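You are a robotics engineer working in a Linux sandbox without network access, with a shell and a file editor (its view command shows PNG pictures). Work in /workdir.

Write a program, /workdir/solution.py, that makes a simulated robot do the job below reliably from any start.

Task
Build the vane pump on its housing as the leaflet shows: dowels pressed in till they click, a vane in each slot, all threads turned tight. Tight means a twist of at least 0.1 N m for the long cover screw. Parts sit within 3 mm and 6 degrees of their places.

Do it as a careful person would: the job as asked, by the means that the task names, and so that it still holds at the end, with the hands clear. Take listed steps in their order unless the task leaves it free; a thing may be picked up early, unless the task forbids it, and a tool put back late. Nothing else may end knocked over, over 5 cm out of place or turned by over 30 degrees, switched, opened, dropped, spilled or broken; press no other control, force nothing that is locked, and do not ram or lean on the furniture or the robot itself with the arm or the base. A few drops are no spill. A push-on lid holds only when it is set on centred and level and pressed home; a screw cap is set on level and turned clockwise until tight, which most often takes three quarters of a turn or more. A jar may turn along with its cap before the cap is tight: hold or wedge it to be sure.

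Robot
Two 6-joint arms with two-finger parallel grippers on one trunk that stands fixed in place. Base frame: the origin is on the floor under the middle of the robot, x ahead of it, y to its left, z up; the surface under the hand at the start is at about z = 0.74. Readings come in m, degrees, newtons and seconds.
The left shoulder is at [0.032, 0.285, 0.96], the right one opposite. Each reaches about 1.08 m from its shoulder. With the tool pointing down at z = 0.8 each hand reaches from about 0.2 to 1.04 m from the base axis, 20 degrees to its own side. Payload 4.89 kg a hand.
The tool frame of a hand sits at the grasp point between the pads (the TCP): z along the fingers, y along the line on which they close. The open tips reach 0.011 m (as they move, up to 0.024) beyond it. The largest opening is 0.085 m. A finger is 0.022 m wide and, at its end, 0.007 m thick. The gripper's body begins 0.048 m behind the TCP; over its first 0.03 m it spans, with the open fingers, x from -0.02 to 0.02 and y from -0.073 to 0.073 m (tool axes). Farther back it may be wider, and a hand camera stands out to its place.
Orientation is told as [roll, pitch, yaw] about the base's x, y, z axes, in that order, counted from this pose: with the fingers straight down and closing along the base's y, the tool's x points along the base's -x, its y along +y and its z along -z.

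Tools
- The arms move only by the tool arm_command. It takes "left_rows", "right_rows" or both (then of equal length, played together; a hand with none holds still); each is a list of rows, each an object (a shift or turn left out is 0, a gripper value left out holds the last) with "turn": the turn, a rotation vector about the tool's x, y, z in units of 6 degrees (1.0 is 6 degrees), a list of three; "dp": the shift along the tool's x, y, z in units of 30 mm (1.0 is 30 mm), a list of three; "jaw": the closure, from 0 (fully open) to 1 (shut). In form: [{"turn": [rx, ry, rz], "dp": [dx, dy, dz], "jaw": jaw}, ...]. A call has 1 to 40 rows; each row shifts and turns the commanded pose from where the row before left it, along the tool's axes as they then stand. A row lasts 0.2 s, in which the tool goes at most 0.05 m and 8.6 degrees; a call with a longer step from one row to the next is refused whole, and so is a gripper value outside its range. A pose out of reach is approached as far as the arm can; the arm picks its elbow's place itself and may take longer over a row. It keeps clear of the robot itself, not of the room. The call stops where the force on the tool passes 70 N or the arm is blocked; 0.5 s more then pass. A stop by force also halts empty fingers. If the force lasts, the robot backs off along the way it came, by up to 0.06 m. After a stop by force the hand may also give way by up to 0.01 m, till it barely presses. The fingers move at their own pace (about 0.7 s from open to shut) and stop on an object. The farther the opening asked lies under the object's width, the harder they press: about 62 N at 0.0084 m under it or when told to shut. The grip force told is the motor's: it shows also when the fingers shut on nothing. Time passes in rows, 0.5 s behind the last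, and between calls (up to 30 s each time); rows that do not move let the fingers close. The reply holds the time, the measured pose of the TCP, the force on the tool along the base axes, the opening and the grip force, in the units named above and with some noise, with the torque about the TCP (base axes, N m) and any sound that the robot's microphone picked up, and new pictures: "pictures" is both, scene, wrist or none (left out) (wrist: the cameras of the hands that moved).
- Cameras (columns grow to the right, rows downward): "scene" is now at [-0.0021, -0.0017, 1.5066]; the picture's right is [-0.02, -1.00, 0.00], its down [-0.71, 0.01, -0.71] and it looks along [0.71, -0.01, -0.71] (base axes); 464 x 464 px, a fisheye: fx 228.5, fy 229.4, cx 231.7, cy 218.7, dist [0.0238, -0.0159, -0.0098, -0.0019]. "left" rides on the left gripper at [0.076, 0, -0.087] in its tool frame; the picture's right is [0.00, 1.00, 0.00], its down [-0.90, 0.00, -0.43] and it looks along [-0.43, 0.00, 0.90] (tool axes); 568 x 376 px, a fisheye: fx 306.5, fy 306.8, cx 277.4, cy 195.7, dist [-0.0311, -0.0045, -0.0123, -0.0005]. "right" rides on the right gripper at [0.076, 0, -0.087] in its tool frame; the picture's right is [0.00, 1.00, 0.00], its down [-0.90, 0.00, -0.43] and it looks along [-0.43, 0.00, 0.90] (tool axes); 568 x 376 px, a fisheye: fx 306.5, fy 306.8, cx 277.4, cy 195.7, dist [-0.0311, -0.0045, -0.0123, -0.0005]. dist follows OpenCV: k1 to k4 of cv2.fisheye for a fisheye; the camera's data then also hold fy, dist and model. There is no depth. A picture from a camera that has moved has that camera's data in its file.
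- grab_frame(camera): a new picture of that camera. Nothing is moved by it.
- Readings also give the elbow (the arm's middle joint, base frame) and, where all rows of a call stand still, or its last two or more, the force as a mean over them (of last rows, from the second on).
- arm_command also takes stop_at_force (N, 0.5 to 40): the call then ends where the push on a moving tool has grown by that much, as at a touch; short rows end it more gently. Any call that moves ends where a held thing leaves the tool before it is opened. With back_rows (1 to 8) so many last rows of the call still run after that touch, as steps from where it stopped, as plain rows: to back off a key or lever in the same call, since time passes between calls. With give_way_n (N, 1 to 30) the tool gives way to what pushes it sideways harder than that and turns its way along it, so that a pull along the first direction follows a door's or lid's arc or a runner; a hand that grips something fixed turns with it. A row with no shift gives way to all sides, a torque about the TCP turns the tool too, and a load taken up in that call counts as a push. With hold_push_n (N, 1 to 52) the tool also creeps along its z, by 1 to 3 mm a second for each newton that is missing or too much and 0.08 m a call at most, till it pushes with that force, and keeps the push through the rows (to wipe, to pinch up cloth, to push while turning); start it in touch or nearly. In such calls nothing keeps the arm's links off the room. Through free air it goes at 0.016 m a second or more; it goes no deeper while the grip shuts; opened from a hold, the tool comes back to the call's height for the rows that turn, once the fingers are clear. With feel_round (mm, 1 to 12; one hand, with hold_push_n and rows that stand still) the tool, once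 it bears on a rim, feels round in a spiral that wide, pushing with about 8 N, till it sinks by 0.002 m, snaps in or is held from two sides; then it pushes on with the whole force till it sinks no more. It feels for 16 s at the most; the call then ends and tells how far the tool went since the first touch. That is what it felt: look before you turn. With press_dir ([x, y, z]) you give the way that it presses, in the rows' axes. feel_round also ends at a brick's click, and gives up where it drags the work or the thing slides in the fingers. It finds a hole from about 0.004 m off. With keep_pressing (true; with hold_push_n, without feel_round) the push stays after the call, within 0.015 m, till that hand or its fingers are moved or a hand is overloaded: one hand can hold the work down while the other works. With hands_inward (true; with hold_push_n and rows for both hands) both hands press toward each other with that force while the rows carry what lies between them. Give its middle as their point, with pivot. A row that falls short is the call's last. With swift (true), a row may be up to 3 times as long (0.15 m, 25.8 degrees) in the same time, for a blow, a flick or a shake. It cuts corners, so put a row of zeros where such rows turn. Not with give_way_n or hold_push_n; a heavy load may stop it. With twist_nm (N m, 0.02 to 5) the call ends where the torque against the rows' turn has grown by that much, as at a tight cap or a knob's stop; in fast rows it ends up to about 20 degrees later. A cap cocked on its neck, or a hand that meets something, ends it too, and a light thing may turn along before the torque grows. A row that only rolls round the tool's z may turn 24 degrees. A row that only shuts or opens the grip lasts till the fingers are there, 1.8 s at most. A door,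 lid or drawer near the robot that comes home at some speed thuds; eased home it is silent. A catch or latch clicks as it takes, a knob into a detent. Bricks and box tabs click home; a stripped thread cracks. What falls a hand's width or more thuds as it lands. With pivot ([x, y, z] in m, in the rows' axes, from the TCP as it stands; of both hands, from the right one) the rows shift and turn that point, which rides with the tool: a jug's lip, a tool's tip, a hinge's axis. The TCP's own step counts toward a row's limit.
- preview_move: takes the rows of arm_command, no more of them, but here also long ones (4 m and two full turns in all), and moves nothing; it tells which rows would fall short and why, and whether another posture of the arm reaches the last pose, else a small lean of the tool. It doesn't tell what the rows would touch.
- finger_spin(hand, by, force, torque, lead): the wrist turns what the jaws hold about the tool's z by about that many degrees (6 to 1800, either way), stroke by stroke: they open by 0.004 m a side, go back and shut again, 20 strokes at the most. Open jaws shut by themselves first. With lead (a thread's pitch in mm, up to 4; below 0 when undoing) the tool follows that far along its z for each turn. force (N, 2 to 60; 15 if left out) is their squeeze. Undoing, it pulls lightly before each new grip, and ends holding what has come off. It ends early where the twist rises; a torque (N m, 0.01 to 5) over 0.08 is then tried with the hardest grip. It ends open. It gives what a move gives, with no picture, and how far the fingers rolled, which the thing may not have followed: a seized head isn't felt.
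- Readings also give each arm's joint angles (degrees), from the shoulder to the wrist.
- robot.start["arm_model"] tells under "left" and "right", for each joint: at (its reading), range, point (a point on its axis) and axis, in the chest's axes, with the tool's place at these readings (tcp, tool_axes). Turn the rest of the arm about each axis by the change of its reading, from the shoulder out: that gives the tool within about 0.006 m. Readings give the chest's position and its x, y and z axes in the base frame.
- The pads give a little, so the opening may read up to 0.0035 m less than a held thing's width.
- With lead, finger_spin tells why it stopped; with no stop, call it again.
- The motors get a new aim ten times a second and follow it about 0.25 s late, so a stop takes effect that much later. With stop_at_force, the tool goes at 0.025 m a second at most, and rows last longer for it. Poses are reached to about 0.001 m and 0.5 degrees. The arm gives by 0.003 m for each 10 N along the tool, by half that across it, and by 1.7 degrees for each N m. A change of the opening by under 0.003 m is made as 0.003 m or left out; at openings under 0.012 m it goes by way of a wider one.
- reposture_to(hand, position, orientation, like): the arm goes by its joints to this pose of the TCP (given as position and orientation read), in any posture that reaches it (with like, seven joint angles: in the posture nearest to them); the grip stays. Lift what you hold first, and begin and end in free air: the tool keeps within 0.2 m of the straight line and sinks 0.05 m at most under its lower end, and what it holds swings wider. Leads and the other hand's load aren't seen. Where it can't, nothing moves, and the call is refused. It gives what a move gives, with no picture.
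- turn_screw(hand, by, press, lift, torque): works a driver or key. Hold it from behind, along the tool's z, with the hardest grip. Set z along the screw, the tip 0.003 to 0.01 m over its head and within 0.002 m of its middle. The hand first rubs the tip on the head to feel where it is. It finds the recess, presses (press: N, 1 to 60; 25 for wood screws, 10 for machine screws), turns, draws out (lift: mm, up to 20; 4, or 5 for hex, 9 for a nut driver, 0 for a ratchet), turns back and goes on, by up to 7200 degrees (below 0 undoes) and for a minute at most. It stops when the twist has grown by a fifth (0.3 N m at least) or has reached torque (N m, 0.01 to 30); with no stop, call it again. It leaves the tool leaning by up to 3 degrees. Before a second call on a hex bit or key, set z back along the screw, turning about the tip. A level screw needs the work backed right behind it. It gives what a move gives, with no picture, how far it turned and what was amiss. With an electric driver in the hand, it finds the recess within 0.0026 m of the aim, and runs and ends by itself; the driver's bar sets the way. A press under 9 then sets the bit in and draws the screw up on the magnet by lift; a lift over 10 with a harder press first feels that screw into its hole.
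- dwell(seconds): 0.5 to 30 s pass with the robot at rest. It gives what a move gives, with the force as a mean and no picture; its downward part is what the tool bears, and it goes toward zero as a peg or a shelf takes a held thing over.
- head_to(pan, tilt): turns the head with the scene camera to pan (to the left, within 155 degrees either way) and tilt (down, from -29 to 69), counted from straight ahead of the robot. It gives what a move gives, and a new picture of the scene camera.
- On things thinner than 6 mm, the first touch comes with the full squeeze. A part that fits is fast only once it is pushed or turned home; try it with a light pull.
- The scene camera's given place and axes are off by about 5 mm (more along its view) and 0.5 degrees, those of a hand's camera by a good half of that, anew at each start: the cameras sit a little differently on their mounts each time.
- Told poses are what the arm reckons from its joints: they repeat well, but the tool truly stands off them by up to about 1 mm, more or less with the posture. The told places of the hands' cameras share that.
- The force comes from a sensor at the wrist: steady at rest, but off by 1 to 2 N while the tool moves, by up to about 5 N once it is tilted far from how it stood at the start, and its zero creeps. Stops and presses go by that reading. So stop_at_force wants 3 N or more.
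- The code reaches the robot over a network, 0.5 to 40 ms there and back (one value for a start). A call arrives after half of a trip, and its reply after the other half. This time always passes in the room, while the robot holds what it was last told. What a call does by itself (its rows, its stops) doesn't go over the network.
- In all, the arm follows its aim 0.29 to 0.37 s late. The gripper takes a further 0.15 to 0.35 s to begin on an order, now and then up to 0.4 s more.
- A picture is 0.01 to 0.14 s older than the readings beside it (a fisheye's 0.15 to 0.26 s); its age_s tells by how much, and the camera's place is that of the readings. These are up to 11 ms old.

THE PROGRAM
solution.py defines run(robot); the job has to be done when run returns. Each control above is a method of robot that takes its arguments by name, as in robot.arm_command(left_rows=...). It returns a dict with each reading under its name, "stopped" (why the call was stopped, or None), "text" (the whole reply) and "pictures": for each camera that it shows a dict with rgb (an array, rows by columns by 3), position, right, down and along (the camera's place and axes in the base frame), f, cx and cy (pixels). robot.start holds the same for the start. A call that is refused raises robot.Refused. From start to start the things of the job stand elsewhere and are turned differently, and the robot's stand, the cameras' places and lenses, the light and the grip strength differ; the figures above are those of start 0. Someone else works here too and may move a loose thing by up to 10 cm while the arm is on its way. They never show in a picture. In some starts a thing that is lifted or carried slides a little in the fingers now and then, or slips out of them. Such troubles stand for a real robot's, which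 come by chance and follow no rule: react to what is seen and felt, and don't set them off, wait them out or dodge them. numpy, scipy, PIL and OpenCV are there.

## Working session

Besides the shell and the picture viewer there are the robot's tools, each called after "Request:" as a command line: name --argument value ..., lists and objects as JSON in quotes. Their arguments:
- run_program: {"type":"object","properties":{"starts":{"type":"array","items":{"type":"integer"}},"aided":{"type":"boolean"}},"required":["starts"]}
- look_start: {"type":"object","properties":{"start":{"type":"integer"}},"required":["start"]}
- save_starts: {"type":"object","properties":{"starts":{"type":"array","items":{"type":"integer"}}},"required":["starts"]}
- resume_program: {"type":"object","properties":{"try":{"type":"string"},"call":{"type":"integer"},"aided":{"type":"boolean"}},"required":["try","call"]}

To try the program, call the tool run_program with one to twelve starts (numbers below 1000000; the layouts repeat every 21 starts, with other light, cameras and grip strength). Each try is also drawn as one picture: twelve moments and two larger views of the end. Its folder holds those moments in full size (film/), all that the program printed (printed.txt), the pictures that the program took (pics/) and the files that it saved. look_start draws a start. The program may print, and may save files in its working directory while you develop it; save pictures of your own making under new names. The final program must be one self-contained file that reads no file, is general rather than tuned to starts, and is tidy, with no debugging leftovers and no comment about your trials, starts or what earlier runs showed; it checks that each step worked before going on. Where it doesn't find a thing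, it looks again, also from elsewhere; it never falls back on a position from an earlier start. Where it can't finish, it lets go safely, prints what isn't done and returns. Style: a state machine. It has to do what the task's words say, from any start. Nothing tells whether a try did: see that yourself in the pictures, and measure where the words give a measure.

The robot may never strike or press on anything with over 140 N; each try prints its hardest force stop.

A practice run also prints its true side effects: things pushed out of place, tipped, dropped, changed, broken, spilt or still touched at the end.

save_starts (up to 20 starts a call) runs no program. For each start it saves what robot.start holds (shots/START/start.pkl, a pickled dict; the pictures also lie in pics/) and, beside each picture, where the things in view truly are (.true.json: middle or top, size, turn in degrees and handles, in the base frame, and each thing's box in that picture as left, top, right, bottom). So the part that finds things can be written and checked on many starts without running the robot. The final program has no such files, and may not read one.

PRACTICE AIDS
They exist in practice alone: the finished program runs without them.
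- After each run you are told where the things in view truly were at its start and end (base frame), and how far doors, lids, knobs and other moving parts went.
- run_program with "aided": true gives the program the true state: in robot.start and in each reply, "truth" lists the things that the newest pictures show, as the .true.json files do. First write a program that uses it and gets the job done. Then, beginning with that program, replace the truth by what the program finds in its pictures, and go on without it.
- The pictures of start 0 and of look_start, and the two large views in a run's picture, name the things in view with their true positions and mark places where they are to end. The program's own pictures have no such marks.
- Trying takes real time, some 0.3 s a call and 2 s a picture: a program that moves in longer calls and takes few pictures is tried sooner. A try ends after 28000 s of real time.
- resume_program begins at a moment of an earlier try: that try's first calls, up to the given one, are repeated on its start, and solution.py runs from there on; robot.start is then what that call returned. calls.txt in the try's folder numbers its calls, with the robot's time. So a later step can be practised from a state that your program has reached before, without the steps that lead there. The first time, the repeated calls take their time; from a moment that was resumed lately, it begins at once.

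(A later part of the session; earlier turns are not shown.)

```bash
cd /workdir; mkdir -p dev; cat > dev/base.py <<'E'
import numpy as np, cv2, pickle
from scipy.spatial.transform import Rotation as Rot
R0=np.diag([-1.,1.,-1.])
def ori2R(o): return Rot.from_euler('xyz',o,degrees=True).as_matrix()@R0
def down(yaw=0,pitch=0,roll=0): return Rot.from_euler('z',yaw,degrees=True).as_matrix()@Rot.from_euler('y',pitch,degrees=True).as_matrix()@Rot.from_euler('x',roll,degrees=True).as_matrix()@R0
class Bot:
    def __init__(s,robot):
        s.r=robot; s.last=robot.start; s.n=0
    def pose(s,h):
        return np.array(s.last[h+'_position']),ori2R(s.last[h+'_orientation'])
    def rows(s,p0,R_0,p1,R_1,step=0.045,ang=8.,jaw=None):
        rv=Rot.from_matrix(R_0.T@R_1).as_rotvec()
        n=max(1,int(np.ceil(max(np.linalg.norm(p1-p0)/step,np.degrees(np.linalg.norm(rv))/ang))))
        out=[];R=R_0
        for i in range(n):
            r={'turn':list(np.degrees(rv)/n/6),'dp':list(R.T@(p1-p0)/n/0.03)}
            if jaw is not None:r['jaw']=jaw
            out.append(r);R=R@Rot.from_rotvec(rv/n).as_matrix()
        return out
    def cmd(s,h,rows,**k):
        s.last=s.r.arm_command(**{h+'_rows':rows},**k); return s.last
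    def go(s,h,p,R=None,step=0.045,ang=8.,jaw=None,**k):
        p0,R_0=s.pose(h)
        rows=s.rows(p0,R_0,np.array(p,float),R_0 if R is None else R,step,ang,jaw)
        while rows:
            s.cmd(h,rows[:40],**k); rows=rows[40:]
            if s.last['stopped']: print('STOP',s.last['stopped']);break
        return s.last
    def shot(s,h,name=None):
        r=s.r.grab_frame(camera=h)
        pic=r['pictures'][h]
        if name: pickle.dump(r,open(name+'.pkl','wb'))
        return pic
E
cat dev/base.py > solution.py; cat >> solution.py <<'E'
def run(robot):
    b=Bot(robot)
    print(robot.start.get('truth'))
    b.go('left',[0.75,0.15,1.0],down(0,-35))
    print(b.last['text'])
    r=robot.grab_frame(camera='left'); print(r.keys(), r['text'])
    b.go('left',[0.90,0.15,0.95],down(0,-40))
    b.shot('left')
    b.go('left',[0.97,0.15,0.93],down(0,-40))
    print(b.last['text'])
    b.shot('left')
    b.go('left',[0.97,0.05,0.93],down(0,-40))
    b.shot('left')
    b.go('left',[0.97,0.25,0.93],down(0,-40))
    b.shot('left')
    r=robot.head_to(pan=0,tilt=30); print(r['text'])
E
```

```text
(no output)
```

Request:
run_program --starts '[0]' --aided true

```text
start 0: the program ran to its end; ended at 9 s after 11 calls; force stops 0; side effects: none; picture: runs/003_start0/film.png
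truly, at the start (base frame, m): vane pump housing middle [0.76, -0.256, 0.757], turned -158.0 degrees; lip seal middle [0.979, 0.449, 0.744], turned 163.0 degrees; bronze port plate middle [0.737, 0.361, 0.744], turned -107.0 degrees; cam ring middle [0.747, -0.01, 0.75], turned -33.0 degrees; slotted rotor middle [0.715, 0.138, 0.765], turned 98.0 degrees; carbon vane middle [0.84, -0.08, 0.754], turned 0.0 degrees; carbon vane middle [0.84, -0.12, 0.754], turned 0.0 degrees; carbon vane middle [0.84, -0.16, 0.754], turned 0.0 degrees; carbon vane middle [0.88, -0.08, 0.754], turned 0.0 degrees; carbon vane middle [0.88, -0.12, 0.754], turned 0.0 degrees; carbon vane middle [0.88, -0.16, 0.754], turned 0.0 degrees; vane pump cover middle [0.838, 0.147, 0.752], turned -127.0 degrees; stepped dowel middle [0.87, 0.358, 0.776], turned -90.0 degrees; stepped dowel middle [0.87, 0.324, 0.776], turned -90.0 degrees; long cover screw middle [0.87, -0.23, 0.768], turned -90.0 degrees; long cover screw middle [0.87, -0.27, 0.768], turned -90.0 degrees
truly, at the end (base frame, m): vane pump housing middle [0.76, -0.256, 0.757], turned -158.0 degrees; lip seal middle [0.979, 0.449, 0.744], turned 163.0 degrees; bronze port plate middle [0.737, 0.361, 0.744], turned -107.0 degrees; cam ring middle [0.747, -0.01, 0.75], turned -33.0 degrees; slotted rotor middle [0.715, 0.138, 0.765], turned 98.0 degrees; carbon vane middle [0.84, -0.08, 0.754], turned 0.0 degrees; carbon vane middle [0.88, -0.08, 0.754], turned 0.0 degrees; vane pump cover middle [0.838, 0.147, 0.752], turned -127.0 degrees; stepped dowel middle [0.87, 0.358, 0.776], turned -90.0 degrees; stepped dowel middle [0.87, 0.324, 0.776], turned -90.0 degrees; long cover screw middle [0.87, -0.23, 0.768], turned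 -90.0 degrees; long cover screw middle [0.87, -0.27, 0.768], turned -90.0 degrees; vane pump leaflet middle [1.071, 0.089, 0.873], turned -78.0 degrees; electric cross screwdriver middle [0.85, -0.371, 0.899], turned 0.0 degrees; way bar (green end pushed in: it drives in; red: o middle [0.85, -0.376, 0.848], slid to 0.005 (shut -0.005, open 0.005); electric cross screwdriver shaft middle [0.85, -0.37, 0.795], turned to 0.0 degrees (shut 0.0, open 360.0)
truly, parts that move: way bar (green end pushed in: it drives in; red: o slides from -5 (shut) to 5 (open) mm: 5 at the start, 5 to 5 on the way, 5 at the end; electric cross screwdriver shaft turns from 0 (shut) to 360 (open) degrees: 0 at the start, 0 to 0 on the way, 0 at the end
[0.011, 0.011, 0.049], 'yaw': -90.0, 'tilt': 0, 'foot_top_z': [0.744, 0.793]}]
time: 1.6
left_position: [0.75, 0.1503, 1.0002]
left_orientation: [-0.2, -35.0, 0.1]
left_contact_force: [-0.5, -1.0, -1.3]
left_wrist_torque: [0.15, -0.19, 0.08]
left_opening: 0.0852
left_gripper_force: 0.0
left_joint angles: [13.4, 25.1, 0.0, 96.0, 155.4, 97.4, 11.1]
left_elbow: [0.2339, 0.371, 1.345]
right_position: [0.5972, -0.3796, 0.9962]
right_orientation: [0.0, 0.1, 0.1]
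right_contact_force: [-0.1, 0.0, 0.1]
right_wrist_torque: [0.01, 0.0, 0.01]
right_opening: 0.0852
right_gripper_force: 0.0
right_joint angles: [-10.1, 7.7, 0.0, 103.6, 111.3, 90.1, -10.2]
right_elbow: [0.1179, -0.4229, 1.3808]
left joints allow a turn about the tool's z of: [180.0, -160.0]
chest position: [0.0, -0.0002, 0.9598]
chest axes: [[1.0, 0.0, 0.0], [0.0, 1.0, 0.0], [0.0, 0.0, 1.0]]
head pan, tilt: [-1.2, 44.9]
dict_keys(['stopped', 'text', 'taken', 'truth', 'pictures']) taken
time: 4.1
left_position: [0.9704, 0.15, 0.9298]
left_orientation: [0.1, -40.1, 0.1]
left_contact_force: [-1.4, -1.2, -0.7]
left_wrist_torque: [0.17, -0.24, 0.11]
left_opening: 0.0852
left_gripper_force: 0.2
left_joint angles: [10.1, 55.6, 0.0, 56.7, 152.0, 96.6, 7.8]
left_elbow: [0.4041, 0.352, 1.2001]
right_position: [0.5972, -0.3796, 0.9962]
right_orientation: [-0.1, 0.1, 0.1]
right_contact_force: [-0.1, -0.1, 0.7]
right_wrist_torque: [0.01, -0.02, 0.01]
right_opening: 0.0852
right_gripper_force: 0.1
right_joint angles: [-10.1, 7.7, 0.0, 103.6, 111.3, 90.1, -10.2]
right_elbow: [0.1179, -0.4229, 1.3808]
left joints allow a turn about the tool's z of: [180.0, -160.0]
chest position: [0.0, -0.0002, 0.9598]
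chest axes: [[1.0, 0.0, 0.0], [0.0, 1.0, 0.0], [0.0, 0.0, 1.0]]
head pan, tilt: [-1.2, 44.9]
time: 9.0
left_position: [0.9711, 0.2505, 0.9287]
left_orientation: [0.1, -39.9, -0.4]
left_contact_force: [-0.9, -2.0, -0.7]
left_wrist_torque: [0.28, -0.19, 0.18]
left_opening: 0.0852
left_gripper_force: 0.1
left_joint angles: [2.6, 51.8, 0.0, 64.3, 156.0, 91.5, 1.7]
left_elbow: [0.393, 0.398, 1.2228]
right_position: [0.5971, -0.3796, 0.9961]
right_orientation: [0.0, 0.1, 0.1]
right_contact_force: [-0.4, -0.1, 0.7]
right_wrist_torque: [0.01, -0.05, 0.01]
right_opening: 0.0852
right_gripper_force: 0.1
right_joint angles: [-10.1, 7.7, 0.0, 103.6, 111.3, 90.1, -10.2]
right_elbow: [0.118, -0.423, 1.381]
chest position: [0.0, -0.0002, 0.9598]
chest axes: [[1.0, 0.0, 0.0], [0.0, 1.0, 0.0], [0.0, 0.0, 1.0]]
head pan, tilt: [-0.1, 29.9]
```

```bash
cd /workdir; ls -R runs/003_start0; cat runs/003_start0/calls.txt
```

```text
runs/003_start0:
calls.txt
film
film.png
pics
printed.txt
solution.py

runs/003_start0/film:
00_0s.png
01_0s.png
02_5s.png
03_5s.png
04_5s.png
05_5s.png
06_9s.png
07_9s.png
08_9s.png
09_9s.png
10_9s.png
11_9s.png

runs/003_start0/pics:
000_left.json
000_left.png
000_right.json
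000_right.png
000_scene.json
000_scene.png
002_left.json
002_left.png
004_left.json
004_left.png
006_left.json
006_left.png
009_left.json
009_left.png
011_left.json
011_left.png
012_scene.json
012_scene.png
1 1.6 s arm_command
2 1.6 s grab_frame
3 3.1 s arm_command
4 3.1 s grab_frame
5 4.1 s arm_command
6 4.1 s grab_frame
7 5.3 s arm_command
8 5.3 s grab_frame
9 7.9 s arm_command
10 7.9 s grab_frame
11 9.0 s head_to
```

View /workdir/runs/003_start0/film.png

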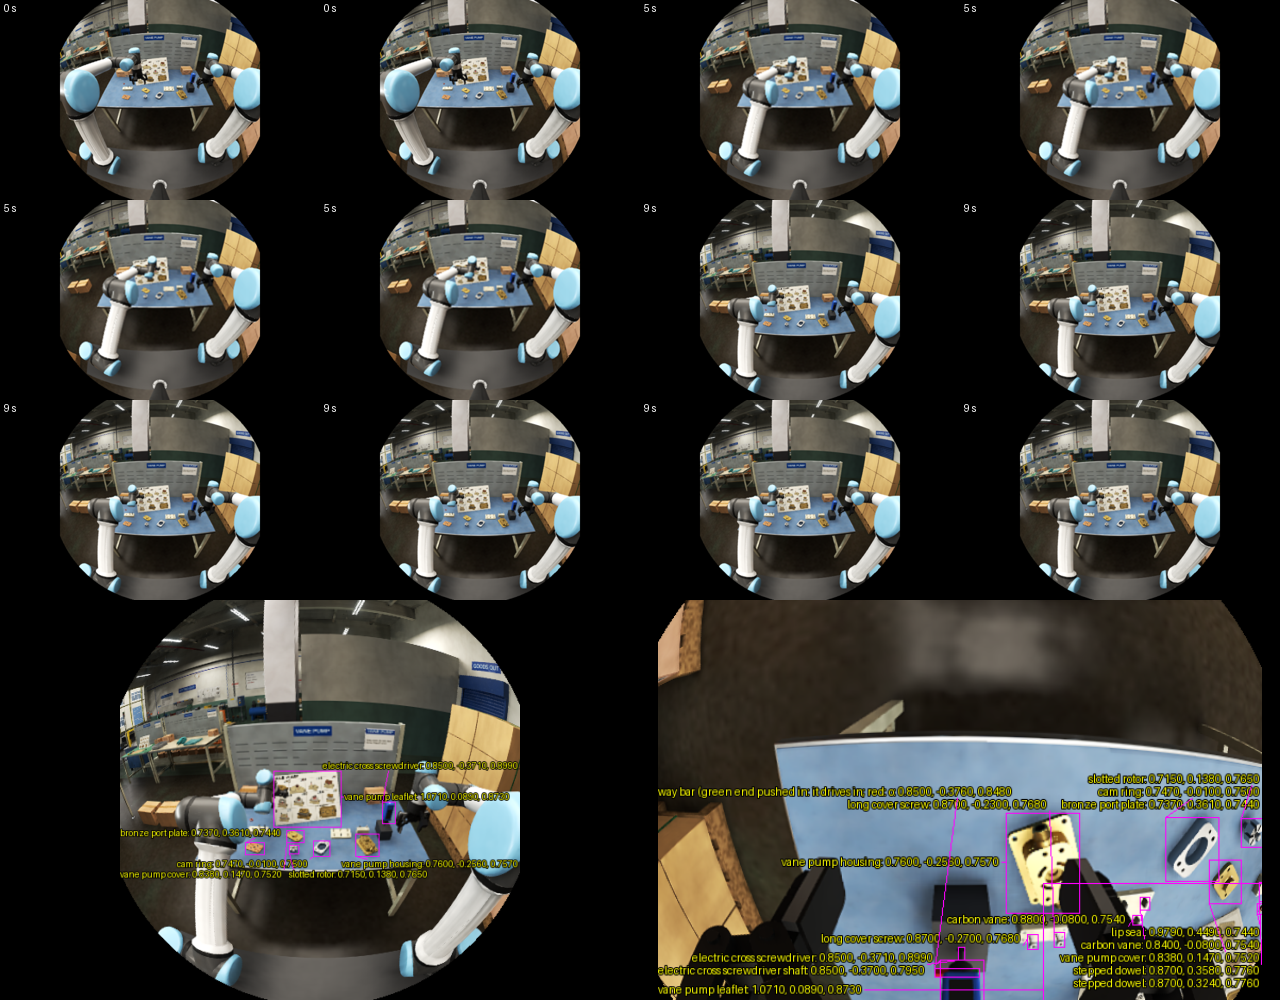

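```bash
cd /workdir; mkdir -p view; python3 -c "
import cv2
for n in ['002','004','006','009','011']:
    im=cv2.imread(f'runs/003_start0/pics/{n}_left.png')
    cv2.imwrite(f'view/l{n}.png',cv2.resize(im[::-1,::-1],None,fx=2.4,fy=2.4,interpolation=cv2.INTER_CUBIC))
"
```

```text
(no output)
```

View /workdir/view/l004.png

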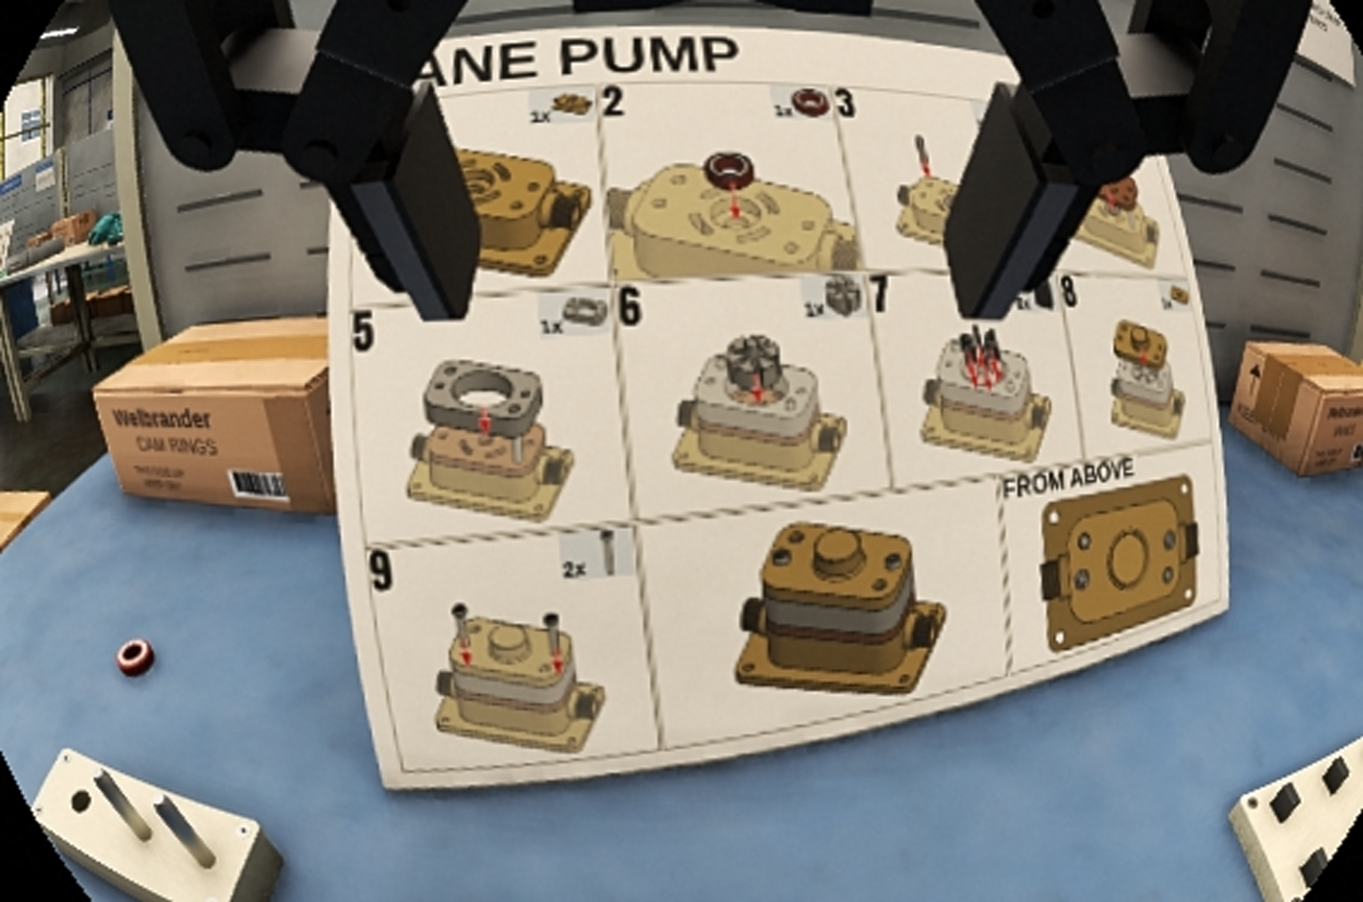

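View /workdir/view/l006.png

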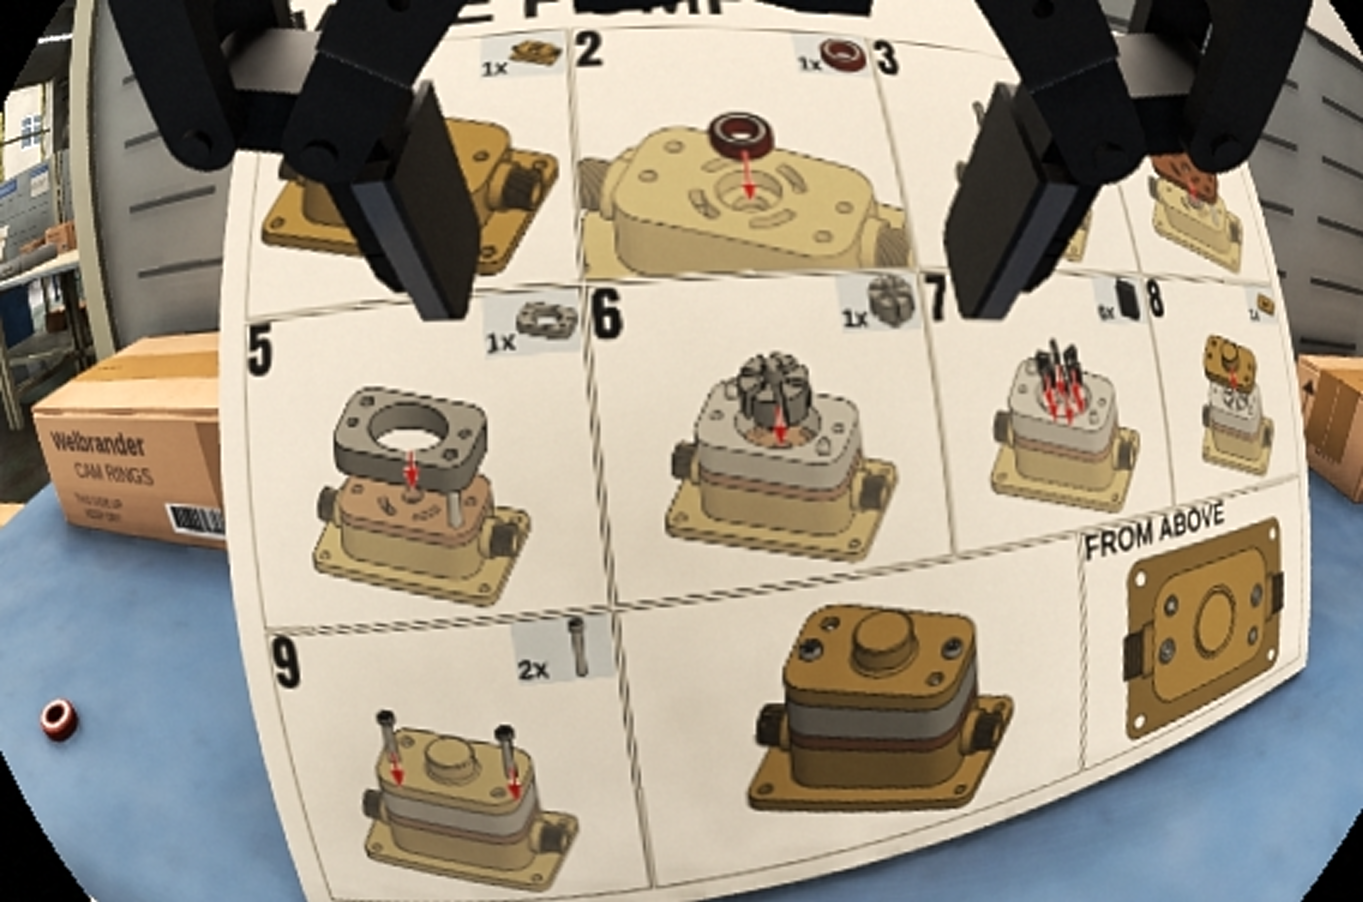

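View /workdir/view/l009.png

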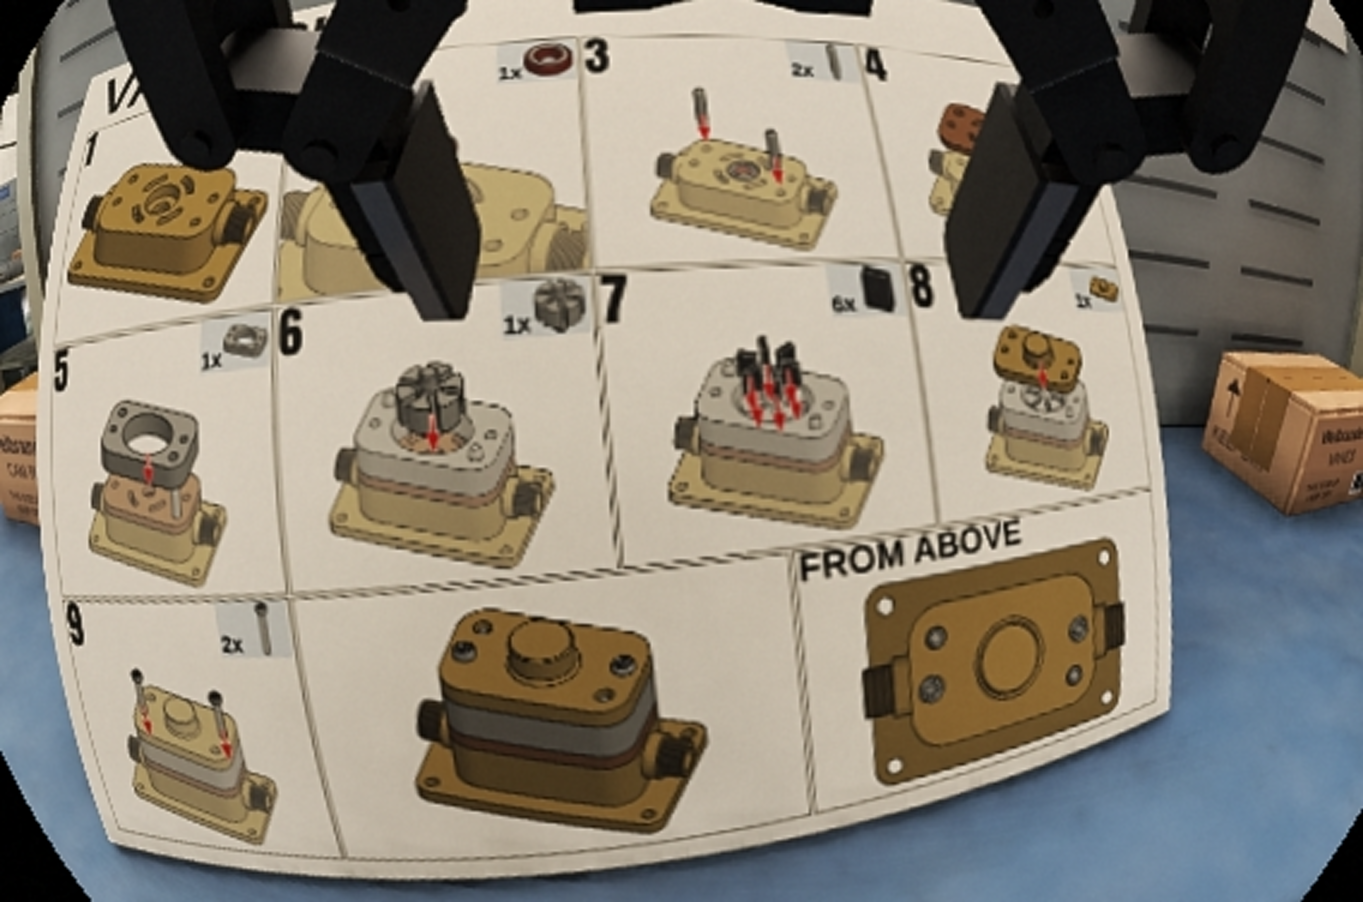

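```bash
cd /workdir; cat >> dev/base.py <<'E'
CAM_P=np.array([0.076,0,-0.087]); CAM_A=np.array([-0.427,0,0.9043])
def look_pose(target,dist,R):
    return np.array(target)-dist*(R@CAM_A)-R@CAM_P
E
cat dev/base.py > solution.py; cat >> solution.py <<'E'
def run(robot):
    b=Bot(robot)
    def look(h,t,d,yaw,pitch,name):
        R=down(yaw,pitch); p=look_pose(t,d,R)
        b.go(h,p,R); b.shot(h,name); print(name,np.round(p,3),b.last[h+'_position'],b.last[h+'_orientation'])
    def up(h):
        p,R=b.pose(h); b.go(h,[p[0],p[1],max(p[2],0.9)])
    look('left',[1.07,0.04,0.945],0.16,0,-45,'leaf3')
    look('left',[1.06,-0.03,0.945],0.16,0,-45,'leaf4')
    look('left',[1.06,0.05,0.87],0.16,0,-45,'leaf7')
    look('left',[1.08,0.13,0.87],0.16,0,-45,'leaf6')
    look('left',[1.09,0.21,0.87],0.16,0,-45,'leaf5')
    look('left',[1.09,0.13,0.945],0.16,0,-45,'leaf2')
    b.go('left',[0.8,0.3,0.95],down())
    for n,t in [('plate',[0.737,0.361,0.748]),('dowel',[0.87,0.35,0.79]),('seal',[0.979,0.449,0.748]),('cover',[0.838,0.147,0.755]),('rotor',[0.715,0.138,0.785]),('ring',[0.747,-0.01,0.76])]:
        look('left',t,0.145,0,25,n+'_top')
        look('left',t,0.15,0,-20,n+'_obl')
        up('left')
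    b.go('left',[0.6,0.3,1.0],down())
    b.go('right',[0.7,-0.2,1.0],down())
    for n,t in [('housing',[0.76,-0.256,0.774]),('vanes',[0.86,-0.12,0.764]),('screws',[0.87,-0.24,0.79])]:
        look('right',t,0.15,0,25,n+'_top')
        look('right',t,0.16,0,-20,n+'_obl')
        up('right')
    b.go('right',[0.68,-0.25,0.95],down())
    look('right',[0.85,-0.37,0.87],0.22,0,-50,'driver_a')
    look('right',[0.85,-0.37,0.87],0.22,-40,-40,'driver_b')
    b.go('right',[0.68,-0.3,1.1],down())
    look('right',[0.85,-0.37,0.96],0.2,0,10,'driver_top')
    look('right',[1.25,-0.45,1.15],0.3,0,-65,'sign')
E
```

```text
(no output)
```

Request:
run_program --starts '[0]' --aided true

```text
start 0: the program ran to its end; ended at 74 s after 70 calls; force stops 0; side effects: none; picture: runs/004_start0/film.png
truly, at the start (base frame, m): vane pump housing middle [0.76, -0.256, 0.757], turned -158.0 degrees; lip seal middle [0.979, 0.449, 0.744], turned 163.0 degrees; bronze port plate middle [0.737, 0.361, 0.744], turned -107.0 degrees; cam ring middle [0.747, -0.01, 0.75], turned -33.0 degrees; slotted rotor middle [0.715, 0.138, 0.765], turned 98.0 degrees; carbon vane middle [0.84, -0.08, 0.754], turned 0.0 degrees; carbon vane middle [0.84, -0.12, 0.754], turned 0.0 degrees; carbon vane middle [0.84, -0.16, 0.754], turned 0.0 degrees; carbon vane middle [0.88, -0.08, 0.754], turned 0.0 degrees; carbon vane middle [0.88, -0.12, 0.754], turned 0.0 degrees; carbon vane middle [0.88, -0.16, 0.754], turned 0.0 degrees; vane pump cover middle [0.838, 0.147, 0.752], turned -127.0 degrees; stepped dowel middle [0.87, 0.358, 0.776], turned -90.0 degrees; stepped dowel middle [0.87, 0.324, 0.776], turned -90.0 degrees; long cover screw middle [0.87, -0.23, 0.768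], turned -90.0 degrees; long cover screw middle [0.87, -0.27, 0.768], turned -90.0 degrees
truly, at the end (base frame, m): vane pump housing middle [0.76, -0.256, 0.757], turned -158.0 degrees; lip seal middle [0.979, 0.449, 0.744], turned 163.0 degrees; bronze port plate middle [0.737, 0.361, 0.744], turned -107.0 degrees; cam ring middle [0.747, -0.01, 0.75], turned -33.0 degrees; slotted rotor middle [0.715, 0.138, 0.765], turned 98.0 degrees; carbon vane middle [0.84, -0.08, 0.754], turned 0.0 degrees; carbon vane middle [0.84, -0.16, 0.754], turned 0.0 degrees; carbon vane middle [0.88, -0.08, 0.754], turned 0.0 degrees; vane pump cover middle [0.838, 0.147, 0.752], turned -127.0 degrees; stepped dowel middle [0.87, 0.358, 0.776], turned -90.0 degrees; stepped dowel middle [0.87, 0.324, 0.776], turned -90.0 degrees; long cover screw middle [0.87, -0.23, 0.768], turned -90.0 degrees; long cover screw middle [0.87, -0.27, 0.768], turned -90.0 degrees; electric cross screwdriver middle [0.85, -0.371, 0.899], turned 0.0 degrees; way bar (green end pushed in: it drives in; red: o middle [0.85, -0.376, 0.848], slid to 0.005 (shut -0.005, open 0.005); vanes carton middle [1.225, -0.41, 0.78], turned -84.0 degrees
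truly, parts that move: way bar (green end pushed in: it drives in; red: o slides from -5 (shut) to 5 (open) mm: 5 at the start, 5 to 5 on the way, 5 at the end; electric cross screwdriver shaft turns from 0 (shut) to 360 (open) degrees: 0 at the start, 0 to 0 on the way, 0 at the end
leaf3 [1.035 0.04  0.991] [1.0338, 0.0397, 0.9916] [0.0, -44.8, -0.3]
leaf4 [ 1.025 -0.03   0.991] [1.0326, 0.036, 0.9912] [-0.1, -44.9, -0.3]
leaf7 [1.025 0.05  0.916] [1.0249, 0.0502, 0.9161] [-0.1, -45.5, 0.3]
leaf6 [1.045 0.13  0.916] [1.0449, 0.1297, 0.9164] [-0.1, -44.9, 0.2]
leaf5 [1.055 0.21  0.916] [1.0545, 0.2104, 0.9157] [0.0, -44.9, 0.3]
leaf2 [1.055 0.13  0.991] [1.0541, 0.1294, 0.9906] [0.0, -44.7, -0.2]
plate_top [0.768 0.361 0.782] [0.7679, 0.3608, 0.7819] [0.3, 25.0, -0.1]
plate_obl [0.732 0.361 0.798] [0.7317, 0.3611, 0.7986] [-0.1, -20.0, 0.1]
dowel_top [0.901 0.35  0.824] [0.8837, 0.3512, 0.8317] [-0.2, 20.1, -0.1]
dowel_obl [0.865 0.35  0.84 ] [0.8646, 0.3503, 0.84] [0.4, -20.1, 0.0]
seal_top [1.01  0.449 0.782] [0.9498, 0.4087, 0.8287] [0.0, 6.5, 0.1]
seal_obl [0.974 0.449 0.798] [0.9732, 0.4488, 0.7989] [-0.3, -20.1, 0.1]
cover_top [0.869 0.147 0.789] [0.8896, 0.2145, 0.8126] [0.3, 14.8, 0.1]
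cover_obl [0.833 0.147 0.805] [0.8325, 0.1466, 0.8056] [0.0, -19.7, 0.0]
rotor_top [0.746 0.138 0.819] [0.7464, 0.1377, 0.8187] [-0.1, 24.7, -0.1]
rotor_obl [0.71  0.138 0.835] [0.7098, 0.1381, 0.8352] [-0.3, -19.9, 0.2]
ring_top [ 0.778 -0.01   0.794] [0.7747, -0.003, 0.7987] [0.4, 22.9, 0.3]
ring_obl [ 0.742 -0.01   0.81 ] [0.742, -0.0095, 0.8099] [-0.1, -20.1, -0.1]
housing_top [ 0.791 -0.256  0.813] [0.7915, -0.2557, 0.813] [-0.1, 25.0, -0.1]
housing_obl [ 0.747 -0.256  0.831] [0.7479, -0.2554, 0.8307] [0.2, -20.2, -0.2]
vanes_top [ 0.891 -0.12   0.803] [0.8634, -0.1463, 0.8216] [0.3, 16.3, -0.1]
vanes_obl [ 0.847 -0.12   0.821] [0.8469, -0.1198, 0.8204] [0.0, -19.8, 0.1]
screws_top [ 0.901 -0.24   0.829] [0.8878, -0.2116, 0.8462] [-0.2, 14.0, 0.1]
screws_obl [ 0.857 -0.24   0.847] [0.8572, -0.24, 0.8474] [-0.1, -20.1, 0.2]
driver_a [ 0.753 -0.37   0.928] [0.7524, -0.3702, 0.9291] [-0.5, -49.7, 0.4]
driver_b [ 0.784 -0.315  0.944] [0.7849, -0.315, 0.9434] [0.0, -39.9, -40.0]
driver_top [ 0.857 -0.37   1.054] [0.8569, -0.3687, 1.0527] [0.0, 10.0, 0.0]
sign [ 1.061 -0.45   1.181] [1.0616, -0.4492, 1.1799] [-0.1, -64.5, 0.3]
```

```bash
cd /workdir; ls runs/004_start0 runs/004_start0/pics | head -100; cat > tools/mont.py <<'E'
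import sys,pickle,cv2,numpy as np
def load(f):
    if f.endswith('.png'): return cv2.imread(f)
    r=pickle.load(open(f,'rb')); p=list(r['pictures'].values())[0]
    return p['rgb'][:,:,::-1].copy()
def mont(files,out,crop=None,scale=2,cols=2,flip=True):
    ims=[]
    for f in files:
        im=load(f)
        if crop: im=im[crop[1]:crop[3],crop[0]:crop[2]]
        if flip: im=im[::-1,::-1]
        im=cv2.resize(im,None,fx=scale,fy=scale,interpolation=cv2.INTER_CUBIC)
        cv2.putText(im,f.split('/')[-1],(5,15),0,0.5,(0,255,255),1); ims.append(im)
    while len(ims)%cols: ims.append(ims[0]*0)
    cv2.imwrite(out,np.vstack([np.hstack(ims[i:i+cols]) for i in range(0,len(ims),cols)]))
E
find . -name 'leaf3.pkl'
```

```text
runs/004_start0:
calls.txt
cover_obl.pkl
cover_top.pkl
dowel_obl.pkl
dowel_top.pkl
driver_a.pkl
driver_b.pkl
driver_top.pkl
film
film.png
housing_obl.pkl
housing_top.pkl
leaf2.pkl
leaf3.pkl
leaf4.pkl
leaf5.pkl
leaf6.pkl
leaf7.pkl
pics
plate_obl.pkl
plate_top.pkl
printed.txt
ring_obl.pkl
ring_top.pkl
rotor_obl.pkl
rotor_top.pkl
screws_obl.pkl
screws_top.pkl
seal_obl.pkl
seal_top.pkl
sign.pkl
solution.py
vanes_obl.pkl
vanes_top.pkl

runs/004_start0/pics:
000_left.json
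000_left.png
000_right.json
000_right.png
000_scene.json
000_scene.png
002_left.json
002_left.png
004_left.json
004_left.png
006_left.json
006_left.png
009_left.json
009_left.png
011_left.json
011_left.png
013_left.json
013_left.png
017_left.json
017_left.png
019_left.json
019_left.png
023_left.json
023_left.png
025_left.json
025_left.png
028_left.json
028_left.png
031_left.json
031_left.png
034_left.json
034_left.png
037_left.json
037_left.png
040_left.json
040_left.png
042_left.json
042_left.png
046_left.json
046_left.png
048_left.json
048_left.png
055_right.json
055_right.png
057_right.json
057_right.png
061_right.json
061_right.png
063_right.json
063_right.png
067_right.json
067_right.png
069_right.json
069_right.png
074_right.json
074_right.png
076_right.json
076_right.png
080_right.json
080_right.png
082_right.json
082_right.png
./runs/004_start0/leaf3.pkl
```

```bash
cd /workdir; python3 -c "
import sys;sys.path.insert(0,'tools')
from mont import *
d='runs/004_start0/'
mont([d+n+'.pkl' for n in ['leaf2','leaf3','leaf5','leaf6']],'view/a.png',crop=(130,60,430,330),scale=2.4)
mont([d+n+'.pkl' for n in ['housing_top','housing_obl','plate_top','plate_obl']],'view/b.png',crop=(110,40,450,350),scale=2.2)
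mont([d+n+'.pkl' for n in ['ring_top','ring_obl','rotor_top','rotor_obl']],'view/c.png',crop=(110,40,450,350),scale=2.2)
mont([d+n+'.pkl' for n in ['cover_top','cover_obl','dowel_top','dowel_obl','seal_top','seal_obl']],'view/d.png',crop=(60,60,500,350),scale=1.7)
mont([d+n+'.pkl' for n in ['vanes_top','vanes_obl','screws_top','screws_obl']],'view/e.png',crop=(60,60,500,350),scale=1.9)
mont([d+n+'.pkl' for n in ['driver_a','driver_b','driver_top','sign']],'view/f.png',scale=1.5)
"
```

```text
(no output)
```

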